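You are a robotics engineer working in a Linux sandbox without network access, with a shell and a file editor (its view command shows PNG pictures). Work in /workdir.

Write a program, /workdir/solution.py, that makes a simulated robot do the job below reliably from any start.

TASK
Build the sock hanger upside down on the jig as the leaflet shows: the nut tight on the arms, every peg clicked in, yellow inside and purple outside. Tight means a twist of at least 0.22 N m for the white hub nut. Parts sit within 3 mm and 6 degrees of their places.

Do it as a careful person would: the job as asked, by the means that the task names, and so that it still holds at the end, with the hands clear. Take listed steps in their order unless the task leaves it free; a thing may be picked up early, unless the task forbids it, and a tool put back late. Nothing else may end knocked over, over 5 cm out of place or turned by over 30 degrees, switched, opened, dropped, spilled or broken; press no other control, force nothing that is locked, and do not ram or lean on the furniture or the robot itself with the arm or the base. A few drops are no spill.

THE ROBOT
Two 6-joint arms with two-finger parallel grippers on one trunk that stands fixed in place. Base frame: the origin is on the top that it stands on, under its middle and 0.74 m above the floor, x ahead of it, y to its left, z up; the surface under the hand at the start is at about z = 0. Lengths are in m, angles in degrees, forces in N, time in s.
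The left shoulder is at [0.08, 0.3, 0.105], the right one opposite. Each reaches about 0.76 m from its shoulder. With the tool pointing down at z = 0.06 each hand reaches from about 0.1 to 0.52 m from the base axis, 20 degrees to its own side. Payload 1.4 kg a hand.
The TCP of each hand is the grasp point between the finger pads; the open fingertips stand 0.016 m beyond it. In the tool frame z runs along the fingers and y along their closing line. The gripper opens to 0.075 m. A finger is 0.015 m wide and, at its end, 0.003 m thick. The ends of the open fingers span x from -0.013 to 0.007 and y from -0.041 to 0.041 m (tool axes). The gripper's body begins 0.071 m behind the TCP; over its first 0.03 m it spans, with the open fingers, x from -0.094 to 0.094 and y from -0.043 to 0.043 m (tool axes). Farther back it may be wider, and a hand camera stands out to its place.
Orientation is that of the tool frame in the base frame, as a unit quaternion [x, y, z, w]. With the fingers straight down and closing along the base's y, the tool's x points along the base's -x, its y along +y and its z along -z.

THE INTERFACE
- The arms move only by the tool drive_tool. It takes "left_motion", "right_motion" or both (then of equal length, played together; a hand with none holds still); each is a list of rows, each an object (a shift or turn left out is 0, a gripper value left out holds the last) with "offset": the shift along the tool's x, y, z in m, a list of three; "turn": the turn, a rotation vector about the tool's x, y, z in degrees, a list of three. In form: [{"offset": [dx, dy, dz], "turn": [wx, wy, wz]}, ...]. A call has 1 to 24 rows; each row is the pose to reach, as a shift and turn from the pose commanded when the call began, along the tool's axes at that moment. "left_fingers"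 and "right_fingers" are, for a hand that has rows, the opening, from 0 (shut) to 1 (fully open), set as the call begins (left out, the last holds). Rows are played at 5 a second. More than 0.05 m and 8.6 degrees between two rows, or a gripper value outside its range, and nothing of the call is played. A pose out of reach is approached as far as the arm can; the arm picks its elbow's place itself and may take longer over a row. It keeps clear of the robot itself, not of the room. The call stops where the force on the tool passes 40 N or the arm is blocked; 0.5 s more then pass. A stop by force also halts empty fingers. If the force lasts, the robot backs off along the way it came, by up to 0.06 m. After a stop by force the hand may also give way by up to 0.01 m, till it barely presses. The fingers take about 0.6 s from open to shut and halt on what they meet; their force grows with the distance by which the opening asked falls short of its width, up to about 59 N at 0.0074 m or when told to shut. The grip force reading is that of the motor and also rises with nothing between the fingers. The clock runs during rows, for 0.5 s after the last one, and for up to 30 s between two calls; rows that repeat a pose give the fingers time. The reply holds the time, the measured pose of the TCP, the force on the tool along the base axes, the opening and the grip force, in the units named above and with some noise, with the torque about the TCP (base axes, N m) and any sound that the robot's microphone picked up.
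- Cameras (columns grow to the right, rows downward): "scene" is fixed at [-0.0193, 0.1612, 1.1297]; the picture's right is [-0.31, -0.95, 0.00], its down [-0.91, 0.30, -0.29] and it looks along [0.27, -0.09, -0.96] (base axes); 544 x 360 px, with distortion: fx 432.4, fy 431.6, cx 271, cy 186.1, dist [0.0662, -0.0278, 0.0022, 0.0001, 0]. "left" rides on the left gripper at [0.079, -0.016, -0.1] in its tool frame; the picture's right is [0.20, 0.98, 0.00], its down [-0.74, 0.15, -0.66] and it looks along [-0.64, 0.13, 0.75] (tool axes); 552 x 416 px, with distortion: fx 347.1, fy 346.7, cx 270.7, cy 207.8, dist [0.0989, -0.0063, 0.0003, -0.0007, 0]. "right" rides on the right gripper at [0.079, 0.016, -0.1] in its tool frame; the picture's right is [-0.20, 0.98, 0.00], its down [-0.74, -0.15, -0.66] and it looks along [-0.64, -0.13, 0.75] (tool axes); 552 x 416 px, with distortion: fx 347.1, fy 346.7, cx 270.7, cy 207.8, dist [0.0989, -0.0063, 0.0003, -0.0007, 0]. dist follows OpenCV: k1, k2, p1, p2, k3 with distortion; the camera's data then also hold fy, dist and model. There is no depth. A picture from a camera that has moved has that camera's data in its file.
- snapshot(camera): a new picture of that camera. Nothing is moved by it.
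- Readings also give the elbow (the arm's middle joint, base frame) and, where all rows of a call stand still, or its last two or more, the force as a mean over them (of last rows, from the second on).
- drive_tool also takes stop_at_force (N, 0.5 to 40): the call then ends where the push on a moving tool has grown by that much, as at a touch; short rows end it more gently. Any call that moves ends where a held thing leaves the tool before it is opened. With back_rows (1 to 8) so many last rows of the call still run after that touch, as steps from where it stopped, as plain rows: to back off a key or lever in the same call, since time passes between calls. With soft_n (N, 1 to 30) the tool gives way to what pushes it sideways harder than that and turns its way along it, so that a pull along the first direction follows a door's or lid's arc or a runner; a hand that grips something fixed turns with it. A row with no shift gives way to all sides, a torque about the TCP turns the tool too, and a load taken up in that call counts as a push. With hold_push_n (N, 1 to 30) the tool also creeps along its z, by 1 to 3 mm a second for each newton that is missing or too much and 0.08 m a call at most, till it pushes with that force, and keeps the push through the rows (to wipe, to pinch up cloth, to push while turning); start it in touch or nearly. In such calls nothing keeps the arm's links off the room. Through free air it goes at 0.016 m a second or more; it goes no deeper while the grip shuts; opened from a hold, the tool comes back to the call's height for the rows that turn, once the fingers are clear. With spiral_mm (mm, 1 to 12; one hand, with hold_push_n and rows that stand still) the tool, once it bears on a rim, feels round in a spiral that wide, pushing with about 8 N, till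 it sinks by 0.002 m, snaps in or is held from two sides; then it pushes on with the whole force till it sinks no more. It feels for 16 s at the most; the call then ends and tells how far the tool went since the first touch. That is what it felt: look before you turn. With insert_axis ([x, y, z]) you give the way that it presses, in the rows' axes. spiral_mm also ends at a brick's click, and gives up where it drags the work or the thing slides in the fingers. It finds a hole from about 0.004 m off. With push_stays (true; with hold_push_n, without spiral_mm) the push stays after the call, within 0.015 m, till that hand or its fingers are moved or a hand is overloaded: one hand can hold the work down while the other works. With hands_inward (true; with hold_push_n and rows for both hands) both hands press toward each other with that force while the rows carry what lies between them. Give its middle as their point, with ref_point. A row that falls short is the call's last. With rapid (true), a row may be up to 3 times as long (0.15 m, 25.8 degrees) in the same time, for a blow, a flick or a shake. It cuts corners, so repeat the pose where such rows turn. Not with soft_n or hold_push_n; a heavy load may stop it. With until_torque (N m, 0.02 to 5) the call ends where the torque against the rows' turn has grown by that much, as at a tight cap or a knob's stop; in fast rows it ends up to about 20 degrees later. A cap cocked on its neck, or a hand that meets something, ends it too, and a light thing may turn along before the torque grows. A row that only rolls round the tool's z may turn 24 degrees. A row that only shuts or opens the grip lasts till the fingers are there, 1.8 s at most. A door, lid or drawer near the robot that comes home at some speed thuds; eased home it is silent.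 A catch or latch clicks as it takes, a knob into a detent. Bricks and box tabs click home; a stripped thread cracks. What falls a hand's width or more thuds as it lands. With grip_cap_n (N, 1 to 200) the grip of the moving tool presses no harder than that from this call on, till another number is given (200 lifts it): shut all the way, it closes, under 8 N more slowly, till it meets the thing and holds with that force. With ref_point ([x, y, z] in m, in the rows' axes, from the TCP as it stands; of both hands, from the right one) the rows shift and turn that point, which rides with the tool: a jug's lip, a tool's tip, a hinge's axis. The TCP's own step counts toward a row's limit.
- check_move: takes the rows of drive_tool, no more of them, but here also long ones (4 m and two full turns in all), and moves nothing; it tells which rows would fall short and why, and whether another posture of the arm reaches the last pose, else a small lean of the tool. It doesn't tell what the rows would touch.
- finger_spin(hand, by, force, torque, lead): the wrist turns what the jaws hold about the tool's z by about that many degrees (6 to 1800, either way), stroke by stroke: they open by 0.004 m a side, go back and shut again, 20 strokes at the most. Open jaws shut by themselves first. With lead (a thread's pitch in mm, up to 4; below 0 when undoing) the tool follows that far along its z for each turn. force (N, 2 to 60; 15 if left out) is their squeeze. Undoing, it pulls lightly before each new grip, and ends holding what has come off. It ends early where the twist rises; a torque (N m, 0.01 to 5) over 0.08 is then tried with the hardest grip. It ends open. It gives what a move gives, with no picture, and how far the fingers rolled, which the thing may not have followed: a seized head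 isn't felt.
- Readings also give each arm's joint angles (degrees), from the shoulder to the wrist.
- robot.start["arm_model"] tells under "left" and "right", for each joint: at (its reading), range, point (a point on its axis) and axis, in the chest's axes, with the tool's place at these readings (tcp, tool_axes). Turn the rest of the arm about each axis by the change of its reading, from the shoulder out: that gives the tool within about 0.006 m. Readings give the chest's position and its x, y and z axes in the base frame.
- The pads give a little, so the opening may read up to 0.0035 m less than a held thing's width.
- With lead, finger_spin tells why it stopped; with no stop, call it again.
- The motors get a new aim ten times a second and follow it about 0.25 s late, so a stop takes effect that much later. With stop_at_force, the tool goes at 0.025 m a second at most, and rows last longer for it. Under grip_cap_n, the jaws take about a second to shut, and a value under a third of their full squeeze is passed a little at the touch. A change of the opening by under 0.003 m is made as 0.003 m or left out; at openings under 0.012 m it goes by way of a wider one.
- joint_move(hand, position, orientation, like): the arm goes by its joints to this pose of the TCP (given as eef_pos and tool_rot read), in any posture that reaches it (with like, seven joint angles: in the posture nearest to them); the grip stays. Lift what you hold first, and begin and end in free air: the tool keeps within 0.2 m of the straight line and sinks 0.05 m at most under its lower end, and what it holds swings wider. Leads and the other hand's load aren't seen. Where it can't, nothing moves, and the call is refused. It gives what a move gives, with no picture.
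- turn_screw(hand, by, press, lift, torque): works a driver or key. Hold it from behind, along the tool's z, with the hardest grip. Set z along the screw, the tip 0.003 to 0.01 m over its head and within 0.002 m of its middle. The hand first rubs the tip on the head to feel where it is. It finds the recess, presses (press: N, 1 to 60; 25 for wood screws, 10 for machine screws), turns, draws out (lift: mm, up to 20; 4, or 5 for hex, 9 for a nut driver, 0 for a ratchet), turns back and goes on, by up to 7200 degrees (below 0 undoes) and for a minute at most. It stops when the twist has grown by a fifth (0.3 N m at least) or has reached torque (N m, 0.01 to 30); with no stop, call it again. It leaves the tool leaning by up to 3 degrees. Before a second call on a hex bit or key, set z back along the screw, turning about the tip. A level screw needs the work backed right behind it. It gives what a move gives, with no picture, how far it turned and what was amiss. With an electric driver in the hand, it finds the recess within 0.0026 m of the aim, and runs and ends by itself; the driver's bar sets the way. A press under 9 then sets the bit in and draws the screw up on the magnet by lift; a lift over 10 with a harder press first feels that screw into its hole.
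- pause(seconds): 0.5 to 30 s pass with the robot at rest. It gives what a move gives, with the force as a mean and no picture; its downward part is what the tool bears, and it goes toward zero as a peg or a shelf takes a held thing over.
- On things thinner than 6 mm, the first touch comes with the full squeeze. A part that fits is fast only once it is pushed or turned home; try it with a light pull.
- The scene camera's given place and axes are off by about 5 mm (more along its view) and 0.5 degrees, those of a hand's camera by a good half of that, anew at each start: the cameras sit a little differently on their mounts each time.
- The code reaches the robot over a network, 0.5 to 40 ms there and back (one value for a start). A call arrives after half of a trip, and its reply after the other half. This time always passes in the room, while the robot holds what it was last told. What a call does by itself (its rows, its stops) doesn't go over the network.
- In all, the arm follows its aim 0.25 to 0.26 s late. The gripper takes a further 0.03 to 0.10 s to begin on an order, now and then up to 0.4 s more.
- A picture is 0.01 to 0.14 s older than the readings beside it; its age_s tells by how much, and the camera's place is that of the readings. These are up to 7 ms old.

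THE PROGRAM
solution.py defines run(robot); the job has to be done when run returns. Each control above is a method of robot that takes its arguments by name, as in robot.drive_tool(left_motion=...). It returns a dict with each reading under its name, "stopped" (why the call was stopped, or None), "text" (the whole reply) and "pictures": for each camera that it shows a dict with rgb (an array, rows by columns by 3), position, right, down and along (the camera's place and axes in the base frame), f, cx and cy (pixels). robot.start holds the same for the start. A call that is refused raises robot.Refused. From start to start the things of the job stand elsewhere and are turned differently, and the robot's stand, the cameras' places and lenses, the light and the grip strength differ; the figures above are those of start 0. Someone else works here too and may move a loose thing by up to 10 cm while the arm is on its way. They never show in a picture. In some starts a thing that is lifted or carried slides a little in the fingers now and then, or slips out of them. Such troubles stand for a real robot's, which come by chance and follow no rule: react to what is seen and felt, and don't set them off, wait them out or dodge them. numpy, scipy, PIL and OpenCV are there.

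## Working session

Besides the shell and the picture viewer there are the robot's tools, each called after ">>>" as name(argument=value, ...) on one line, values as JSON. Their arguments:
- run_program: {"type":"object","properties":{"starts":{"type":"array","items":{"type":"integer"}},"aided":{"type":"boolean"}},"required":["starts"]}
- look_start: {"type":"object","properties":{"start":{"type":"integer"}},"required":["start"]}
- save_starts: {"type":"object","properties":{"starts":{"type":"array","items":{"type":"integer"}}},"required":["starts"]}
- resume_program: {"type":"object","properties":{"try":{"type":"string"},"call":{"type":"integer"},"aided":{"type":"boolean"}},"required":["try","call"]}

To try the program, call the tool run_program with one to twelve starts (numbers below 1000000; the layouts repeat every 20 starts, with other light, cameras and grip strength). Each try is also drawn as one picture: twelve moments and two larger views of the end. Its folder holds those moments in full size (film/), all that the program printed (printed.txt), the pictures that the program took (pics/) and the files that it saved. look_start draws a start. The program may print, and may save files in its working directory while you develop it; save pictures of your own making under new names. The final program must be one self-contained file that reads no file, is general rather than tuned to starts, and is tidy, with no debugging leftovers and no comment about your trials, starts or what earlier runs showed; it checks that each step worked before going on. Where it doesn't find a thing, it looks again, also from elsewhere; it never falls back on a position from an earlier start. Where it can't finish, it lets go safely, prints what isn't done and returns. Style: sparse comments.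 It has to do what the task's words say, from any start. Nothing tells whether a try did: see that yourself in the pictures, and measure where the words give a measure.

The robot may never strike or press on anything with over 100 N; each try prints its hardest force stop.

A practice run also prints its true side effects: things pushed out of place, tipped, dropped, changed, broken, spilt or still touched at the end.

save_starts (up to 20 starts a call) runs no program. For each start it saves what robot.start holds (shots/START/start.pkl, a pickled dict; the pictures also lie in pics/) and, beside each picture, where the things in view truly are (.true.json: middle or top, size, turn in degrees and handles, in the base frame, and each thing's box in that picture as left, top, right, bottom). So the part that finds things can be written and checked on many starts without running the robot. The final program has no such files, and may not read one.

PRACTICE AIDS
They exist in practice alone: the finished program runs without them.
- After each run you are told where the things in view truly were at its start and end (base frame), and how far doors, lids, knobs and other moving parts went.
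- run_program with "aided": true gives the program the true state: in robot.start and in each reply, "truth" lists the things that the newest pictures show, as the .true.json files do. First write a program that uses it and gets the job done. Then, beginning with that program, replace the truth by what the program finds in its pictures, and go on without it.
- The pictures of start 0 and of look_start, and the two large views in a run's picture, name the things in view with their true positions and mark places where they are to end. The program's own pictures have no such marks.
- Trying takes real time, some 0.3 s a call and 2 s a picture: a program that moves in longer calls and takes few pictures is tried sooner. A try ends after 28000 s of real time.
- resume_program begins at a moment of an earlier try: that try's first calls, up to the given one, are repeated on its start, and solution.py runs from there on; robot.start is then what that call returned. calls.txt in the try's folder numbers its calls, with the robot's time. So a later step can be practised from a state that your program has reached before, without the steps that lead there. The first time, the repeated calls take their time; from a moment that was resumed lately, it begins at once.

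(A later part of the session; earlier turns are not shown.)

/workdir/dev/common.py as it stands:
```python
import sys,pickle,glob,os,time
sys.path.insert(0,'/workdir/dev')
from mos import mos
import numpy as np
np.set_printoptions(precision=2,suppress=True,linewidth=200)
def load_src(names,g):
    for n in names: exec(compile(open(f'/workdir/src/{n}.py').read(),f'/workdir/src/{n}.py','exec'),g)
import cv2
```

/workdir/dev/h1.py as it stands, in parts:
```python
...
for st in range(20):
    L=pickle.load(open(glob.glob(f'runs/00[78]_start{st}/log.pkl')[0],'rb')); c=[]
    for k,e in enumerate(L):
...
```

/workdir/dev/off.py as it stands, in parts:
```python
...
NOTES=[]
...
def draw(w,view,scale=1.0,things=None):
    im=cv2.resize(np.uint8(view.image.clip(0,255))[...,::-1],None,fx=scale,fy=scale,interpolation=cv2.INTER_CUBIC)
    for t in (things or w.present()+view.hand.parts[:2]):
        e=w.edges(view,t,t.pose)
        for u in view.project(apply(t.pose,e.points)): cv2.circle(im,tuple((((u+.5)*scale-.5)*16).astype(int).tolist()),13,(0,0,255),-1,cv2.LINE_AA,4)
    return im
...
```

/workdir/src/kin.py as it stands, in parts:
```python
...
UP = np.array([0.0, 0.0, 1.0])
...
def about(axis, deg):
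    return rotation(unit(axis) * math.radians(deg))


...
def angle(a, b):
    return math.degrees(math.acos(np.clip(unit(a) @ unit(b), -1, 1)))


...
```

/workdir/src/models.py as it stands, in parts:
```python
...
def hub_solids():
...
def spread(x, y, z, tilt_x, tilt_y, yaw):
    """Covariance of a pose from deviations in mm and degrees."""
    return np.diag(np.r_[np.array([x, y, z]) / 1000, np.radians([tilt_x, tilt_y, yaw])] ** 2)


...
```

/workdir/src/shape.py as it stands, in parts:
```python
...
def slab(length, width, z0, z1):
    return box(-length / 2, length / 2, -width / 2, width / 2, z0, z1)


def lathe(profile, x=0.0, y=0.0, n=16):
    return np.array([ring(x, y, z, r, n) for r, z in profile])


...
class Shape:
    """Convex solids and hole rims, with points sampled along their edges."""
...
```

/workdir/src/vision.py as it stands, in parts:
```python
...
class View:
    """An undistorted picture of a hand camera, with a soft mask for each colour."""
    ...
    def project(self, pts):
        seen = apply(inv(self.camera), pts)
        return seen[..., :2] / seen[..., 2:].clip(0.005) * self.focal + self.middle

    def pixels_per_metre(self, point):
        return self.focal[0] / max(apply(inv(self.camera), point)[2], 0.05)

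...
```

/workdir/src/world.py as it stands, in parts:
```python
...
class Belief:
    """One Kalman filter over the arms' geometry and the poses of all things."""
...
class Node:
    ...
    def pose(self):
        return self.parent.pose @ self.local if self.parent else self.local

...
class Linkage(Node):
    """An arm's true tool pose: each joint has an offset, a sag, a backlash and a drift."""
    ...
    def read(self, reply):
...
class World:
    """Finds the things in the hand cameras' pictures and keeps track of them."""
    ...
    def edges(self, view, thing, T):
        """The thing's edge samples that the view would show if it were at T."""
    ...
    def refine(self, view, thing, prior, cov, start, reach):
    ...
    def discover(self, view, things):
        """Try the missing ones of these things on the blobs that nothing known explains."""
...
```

View /workdir/v/a.png

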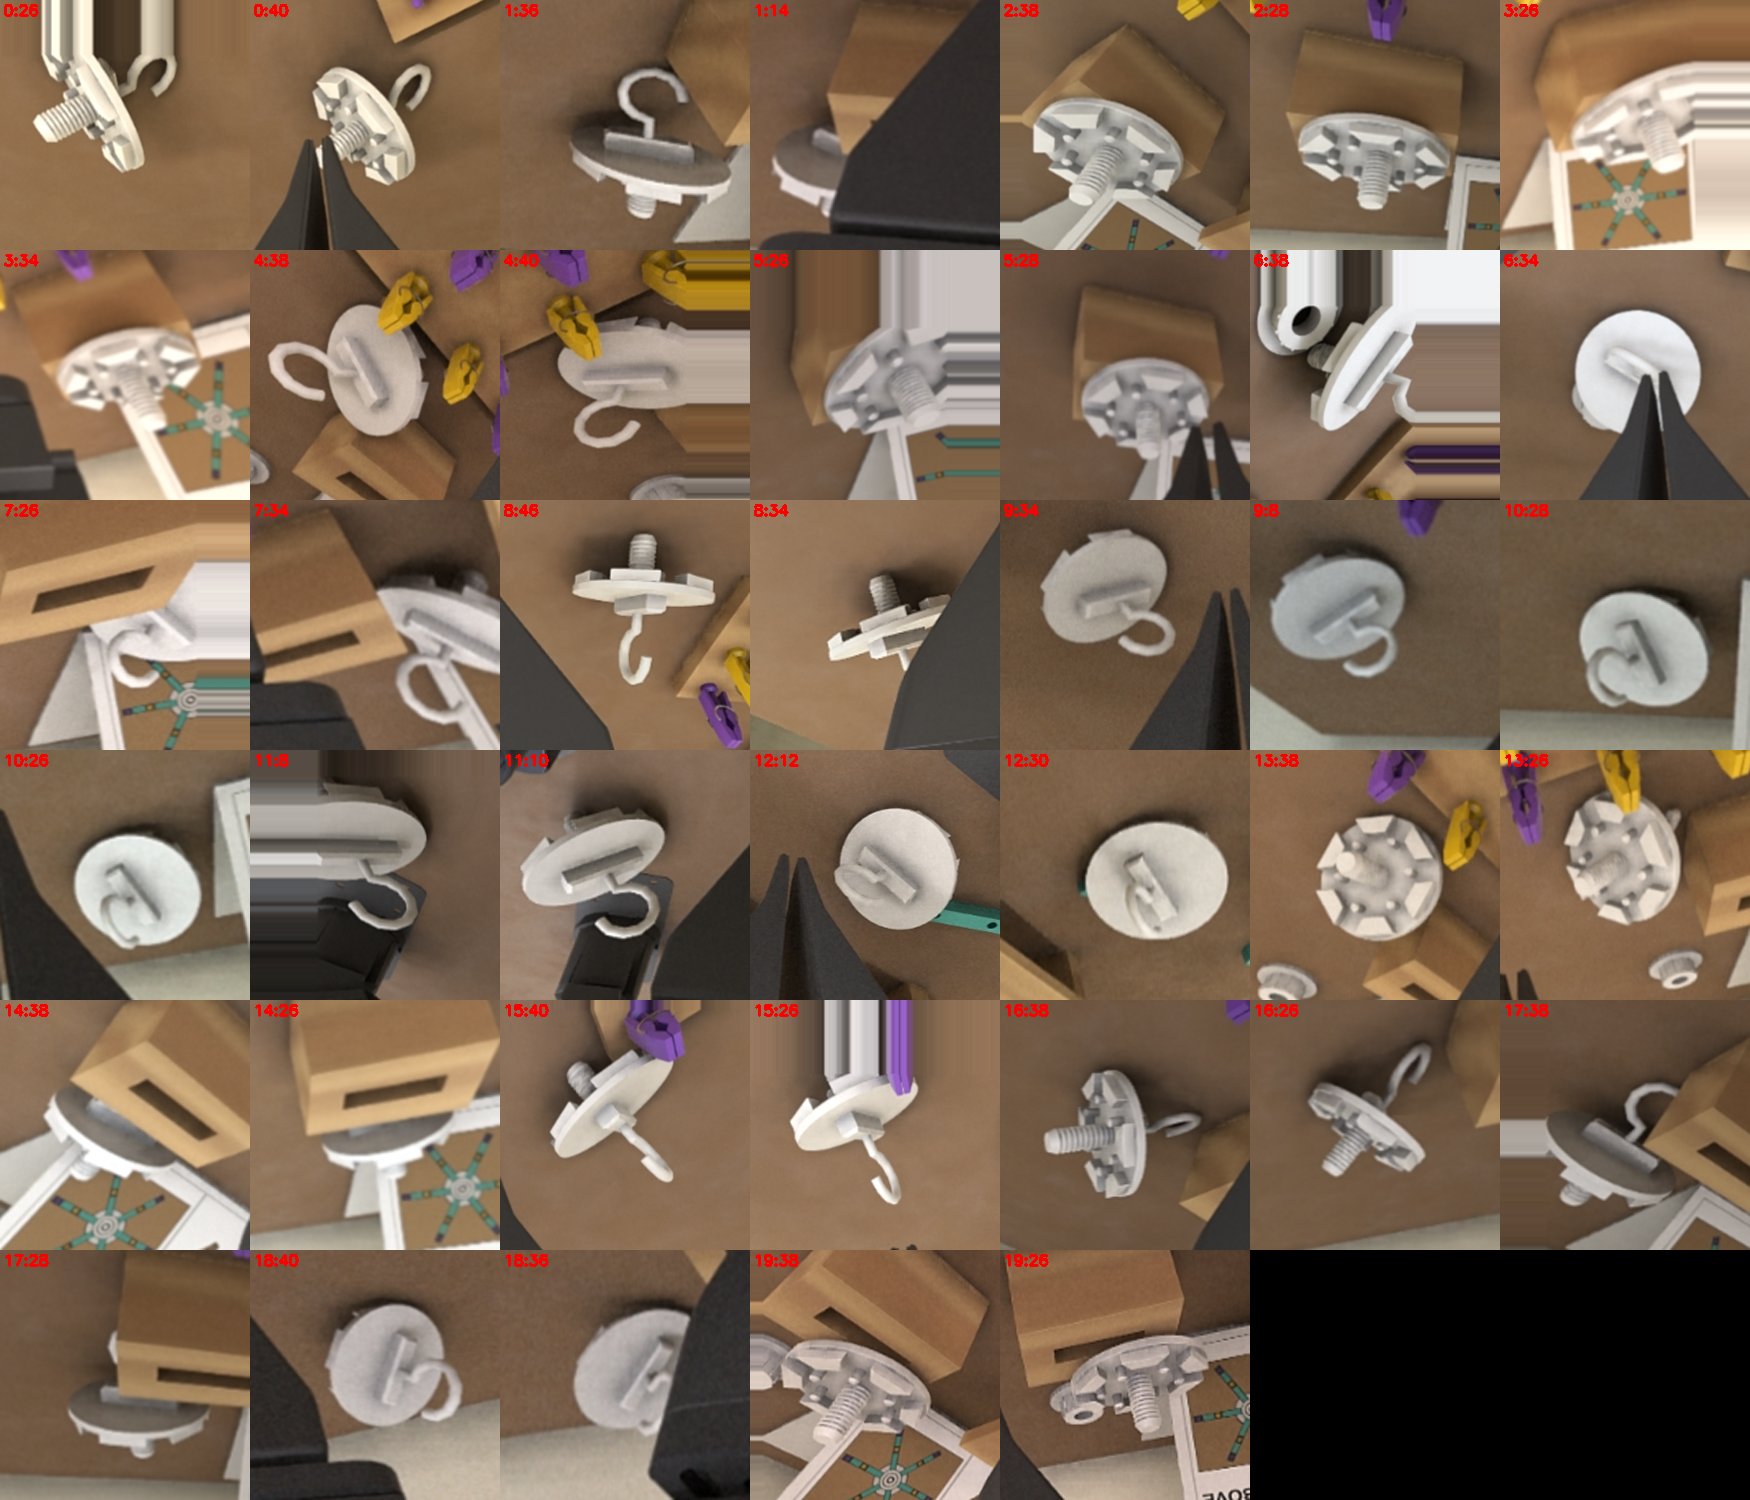

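```bash
cd /workdir && cat > dev/h2.py <<'E'
from off import *
from scipy.optimize import minimize
sel=[(1,36),(4,38),(8,46),(11,10),(15,40),(16,38),(16,26),(0,40),(9,34),(18,40),(10,28),(12,12)]
data=[]
for st,k in sel:
    L=pickle.load(open(glob.glob(f'runs/00[78]_start{st}/log.pkl')[0],'rb')); e=L[k]
    b=Belief(); h=Linkage(b,e['h']); w=World(b); h.read(e['r']); v=View(e['pic'],h)
    w.newest=v; w.discover(v,[w.hub])
    if w.hub.known: data.append((st,v,w,w.hub.pose)); print(st,'ok',angle(w.hub.pose[:3,2],UP))
    else: print(st,'no',[(n[3].score,n[4]) for n in NOTES if n[0]=='fit']);
    NOTES.clear()
pickle.dump([(st,T) for st,v,w,T in data],open('dev/hubposes.pkl','wb'))
base=hub_solids()
def build(p):
    kl,kw,kd,cz,R,r,end,a0=p
    bends=np.radians(np.linspace(a0,end,N+1)); hook=[(0,0,-kd)]+[(R*(math.sin(a)-math.sin(bends[0])),0,R*math.cos(a)-cz) for a in bends]
    return Shape(base[:2]+[slab(kl,kw,-kd,0)]+base[3:15]+[rod(a,b,r) for a,b in zip(hook,hook[1:])])
def show():
    ims=[]
    for st,v,w,T in data:
        w.hub.local=T; im=draw(w,v,3,[w.hub]); u=v.project(w.hub.centre)*3; r=int(.065*v.pixels_per_metre(w.hub.centre)*3)
        ims.append(cv2.resize(cv2.getRectSubPix(im,(2*r,2*r),tuple(u)),(450,450)))
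    mos(ims,'v/a.png',4)
def score(p,upd=False):
    HUB.shape=build(p); s=0
    for i,(st,v,w,T) in enumerate(data):
        fit,_=w.refine(v,w.hub,T,spread(5,5,5,5,5,5),T,4 if upd else 2); 
        e=w.edges(v,w.hub,fit.pose); m=e.points[:,2]<-0.001; e=Edges(*[x[m] for x in e[:5]],1)
        s+=v.fit(e,'white',fit.pose,spread(*[.01]*6),fit.pose,1.5).score
        if upd: data[i]=st,v,w,fit.pose
    return s/len(data)
N=9
p=np.array([46,12,10,40,15,2.8,270,0.]); st=np.array([1,.5,.7,.7,.5,.2,6,4]); 
for it in range(7):
    best=score(p,True); best=score(p)
    for d in [*np.diag(st),np.array([0,0,0,.5,-.5,0,0,0])]:
        for sg in (1,-1):
            q=p+sg*d*(1 if it<4 else .5); s=score(q)
            if s>best: best,p=s,q; break
    print(p,best)
score(p,True); show()
E
OMP_NUM_THREADS=1 python3 dev/h2.py
```

```text
1 no [(np.float64(0.17544174789726755), 1.0)]
4 ok 138.74550292509224
8 ok 140.31049259513827
11 no []
15 no [(np.float64(0.5156209652783287), 1.0)]
16 ok 54.853108588431645
16 ok 54.74275774144124
0 ok 55.29318854082009
9 ok 139.8740926293011
18 no [(np.float64(0.5480763224506457), 1.0)]
10 no []
12 no [(np.float64(0.46550441326386743), 1.0)]
[ 47.   12.   10.   38.8  16.    3.  270.    0. ] 0.7148256956870518
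[ 48.   12.   10.   38.8  16.    2.8 270.    0. ] 0.7247294580642653
[ 47.   12.   10.   38.8  16.    2.8 270.    0. ] 0.7400230137261093
[ 47.   12.   10.   38.8  16.    2.8 270.    0. ] 0.7409531850088639
[ 47.   12.   10.   38.8  16.    2.8 267.    0. ] 0.742158324556617
[ 47.   12.   10.   38.8  16.    2.8 267.    0. ] 0.7439882326992903
[ 47.   12.   10.   38.8  16.    2.8 267.    0. ] 0.7453379980669036
```

View /workdir/v/a.png

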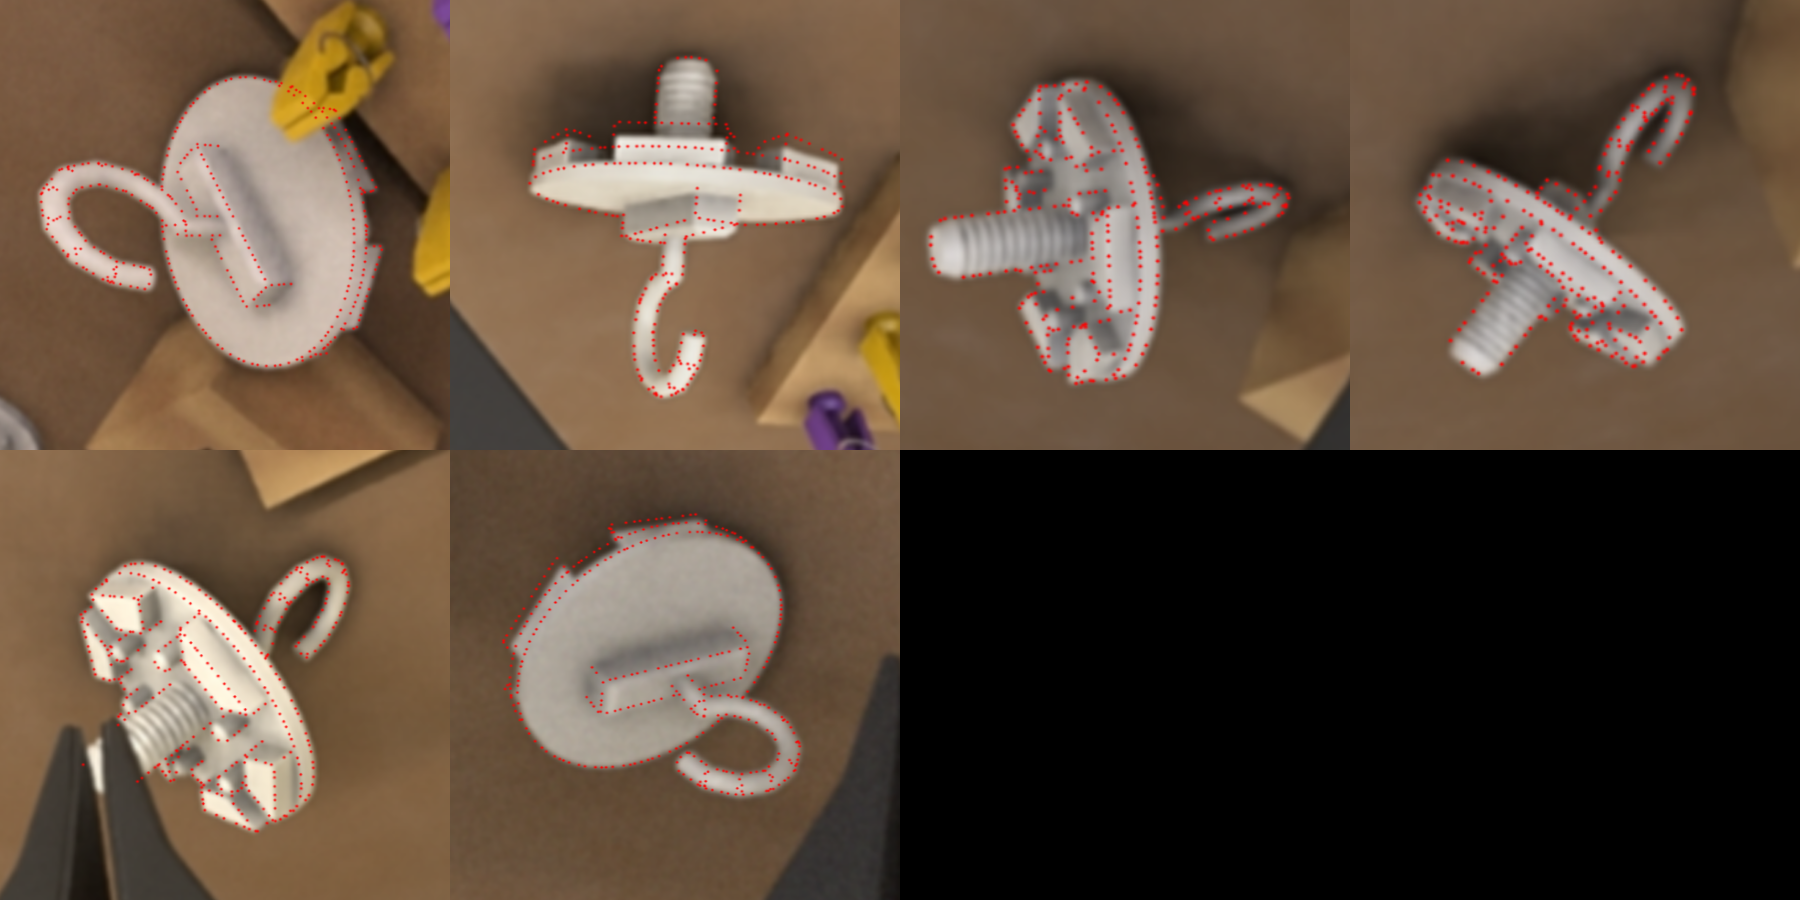

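```bash
cd /workdir && grep -h -A0 -o '"name": "hanger hub"[^}]*' shots/3/pics/000_scene.true.json shots/19/pics/000_scene.true.json; python3 - <<'E'
import json
for s in (3,19):
    for t in json.load(open(f'/workdir/shots/{s}/pics/000_scene.true.json'))['things']:
        if 'hub' in t['name'] or t['name'].startswith('yellow'): print(t)
        if t['name'].startswith('yellow'): break
E
cat > dev/h2.py <<'E'
from off import *
def build(p):
    kl,kw,kd,cz,R,r,end,dt,wt,stp,pt,DR,w0,w1,wh,sr=p
    solids=[lathe([(DR, 0), (DR, dt)], n=48), lathe([(sr, dt), (sr, stp-2), (sr-2, stp)]),slab(kl,kw,-kd,0)]
    y0,y1=w0*math.tan(math.pi/6)-wh/math.cos(math.pi/6),w1*math.tan(math.pi/6)-wh/math.cos(math.pi/6)
    wedge = np.array([[(w0, -y0, z), (w1, -y1, z), (w1, y1, z), (w0, y0, z)] for z in (dt, wt)])
    pin = lathe([(2.8, dt), (2.8, pt-1), (1.8, pt)], PIN_RADIUS, n=12)
    for k in range(6): solids += [wedge @ about(UP, 60 * k + 30).T, pin @ about(UP, 60 * k).T]
    bends=np.radians(np.linspace(0,end,10)); hook=[(0,0,-kd)]+[(R*(math.sin(a)),0,R*math.cos(a)-cz) for a in bends]
    return Shape(solids+[rod(a,b,r) for a,b in zip(hook,hook[1:])])
p=np.array([46,12,10,40,16,2.8,267,3,10,40,13,42,28.2,39.2,7.7,8]); step=np.array([1,.5,.7,.7,.5,.2,6,.5,.5,.5,.5,.3,.5,.4,.3,.2])
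HUB.shape=HUB.marks=build(p)
sel=[(4,38),(8,46),(15,40),(16,38),(16,26),(0,40),(9,34),(18,40),(12,12),(2,38),(2,28),(13,38),(5,28),(6,34)]
data=[]
tr=World.track
World.track=lambda s,v,t,a=0,b=0:tr(s,v,t,.3,.3)
for st,k in sel:
    L=pickle.load(open(glob.glob(f'runs/00[78]_start{st}/log.pkl')[0],'rb')); e=L[k]
    b=Belief(); h=Linkage(b,e['h']); w=World(b); h.read(e['r']); v=View(e['pic'],h)
    w.newest=v; w.discover(v,[w.hub])
    if w.hub.known: data.append((st,v,w,w.hub.pose))
    else: print(st,'no')
def show():
    ims=[]
    for st,v,w,T in data:
        w.hub.local=T; im=draw(w,v,3,[w.hub]); u=v.project(w.hub.centre)*3; r=int(.062*v.pixels_per_metre(w.hub.centre)*3)
        ims.append(cv2.resize(cv2.getRectSubPix(im,(2*r,2*r),tuple(u)),(400,400)))
    mos(ims,'v/a.png',5)
def score(p,upd=False):
    HUB.shape=build(p); s=[]
    for i,(st,v,w,T) in enumerate(data):
        fit,_=w.refine(v,w.hub,T,spread(5,5,5,5,5,5),T,5 if upd else 2); s.append(fit.score)
        if upd: data[i]=st,v,w,fit.pose
    if upd: print(np.array(s))
    return np.mean(s)
for it in range(6):
    best=score(p,True); best=score(p)
    for d in np.diag(step):
        d=d*(1 if it<4 else .6); a,c=score(p-d),score(p+d); cur=a+c-2*best
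        p=p+d*(np.clip((a-c)/(2*cur),-1,1) if cur<0 else np.sign(c-a)*.5); best=score(p)
    print(p,best)
score(p,True); show()
E
OMP_NUM_THREADS=1 python3 dev/h2.py
```

```text
"name": "hanger hub", "centre": [0.495, -0.095, 0.056], "size": [0.084, 0.084, 0.099], "yaw": -90.0, "tilt": 0, "foot_top_z": [0.006, 0.105], "box": [269, 120, 293, 139]
--
"name": "hanger hub", "centre": [0.532, -0.221, 0.055], "size": [0.084, 0.084, 0.099], "yaw": -90.0, "tilt": 4, "foot_top_z": [0.003, 0.108], "box": [242, 91, 272, 118]
{'name': 'hanger hub', 'centre': [0.495, -0.095, 0.056], 'size': [0.084, 0.084, 0.099], 'yaw': -90.0, 'tilt': 0, 'foot_top_z': [0.006, 0.105], 'box': [269, 120, 293, 139]}
{'name': 'white hub nut', 'centre': [0.142, -0.176, 0.011], 'size': [0.054, 0.054, 0.022], 'yaw': -77.0, 'tilt': 0, 'foot_top_z': [0.0, 0.022], 'box': [402, 167, 424, 182]}
{'name': 'yellow hanger peg', 'centre': [0.277, -0.09, 0.037], 'size': [0.017, 0.013, 0.062], 'yaw': -90.0, 'tilt': 0, 'foot_top_z': [0.007, 0.068], 'box': [347, 150, 355, 170]}
{'name': 'hanger hub', 'centre': [0.532, -0.221, 0.055], 'size': [0.084, 0.084, 0.099], 'yaw': -90.0, 'tilt': 4, 'foot_top_z': [0.003, 0.108], 'box': [242, 91, 272, 118]}
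{'name': 'white hub nut', 'centre': [0.666, -0.25, 0.011], 'size': [0.054, 0.054, 0.022], 'yaw': -151.0, 'tilt': 0, 'foot_top_z': [0.0, 0.022], 'box': [224, 74, 241, 90]}
{'name': 'yellow hanger peg', 'centre': [0.277, -0.24, 0.037], 'size': [0.017, 0.013, 0.062], 'yaw': -90.0, 'tilt': 0, 'foot_top_z': [0.007, 0.068], 'box': [323, 156, 331, 166]}
2 no
5 no
6 no
[0.6  0.64 0.61 0.64 0.65 0.63 0.66 0.55 0.38 0.62 0.46]
[ 45.86  11.75   9.56  39.3   16.07   2.6  266.82   3.5   10.25  40.25  12.75  42.24  28.08  38.8    7.81   7.82] 0.6227353223170519
[0.64 0.68 0.65 0.69 0.68 0.69 0.64 0.55 0.4  0.63 0.47]
[ 46.3   12.21   9.62  38.9   16.05   2.6  268.71   3.6   10.75  40.08  12.54  42.07  28.04  38.6    7.9    7.72] 0.6435478607840742
[0.72 0.75 0.7  0.69 0.71 0.71 0.65 0.56 0.42 0.66 0.48]
[ 45.88  11.81   9.46  38.66  15.93   2.55 262.71   3.62  10.81  40.05  12.5   41.98  28.23  38.64   7.92   7.6 ] 0.6436748706519363
[0.7  0.74 0.69 0.69 0.69 0.71 0.69 0.57 0.44 0.64 0.46]
[ 45.38  11.56   9.31  38.58  15.96   2.46 265.71   3.76  11.04  40.26  12.72  41.89  28.19  38.66   7.91   7.4 ] 0.6536100719128641
[0.71 0.76 0.72 0.71 0.71 0.7  0.69 0.57 0.43 0.65 0.48]
[ 45.61  11.47   9.13  38.65  15.66   2.44 266.31   3.87  11.11  40.41  12.83  41.71  28.31  38.42   7.94   7.46] 0.6519651829475679
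[0.7  0.76 0.73 0.7  0.71 0.7  0.7  0.56 0.42 0.67 0.47]
[ 45.57  11.36   9.07  38.6   15.81   2.5  269.91   4.02  11.23  40.29  12.92  41.83  28.12  38.59   7.95   7.46] 0.6514328474539838
[0.71 0.76 0.73 0.71 0.71 0.7  0.71 0.55 0.42 0.66 0.47]
```

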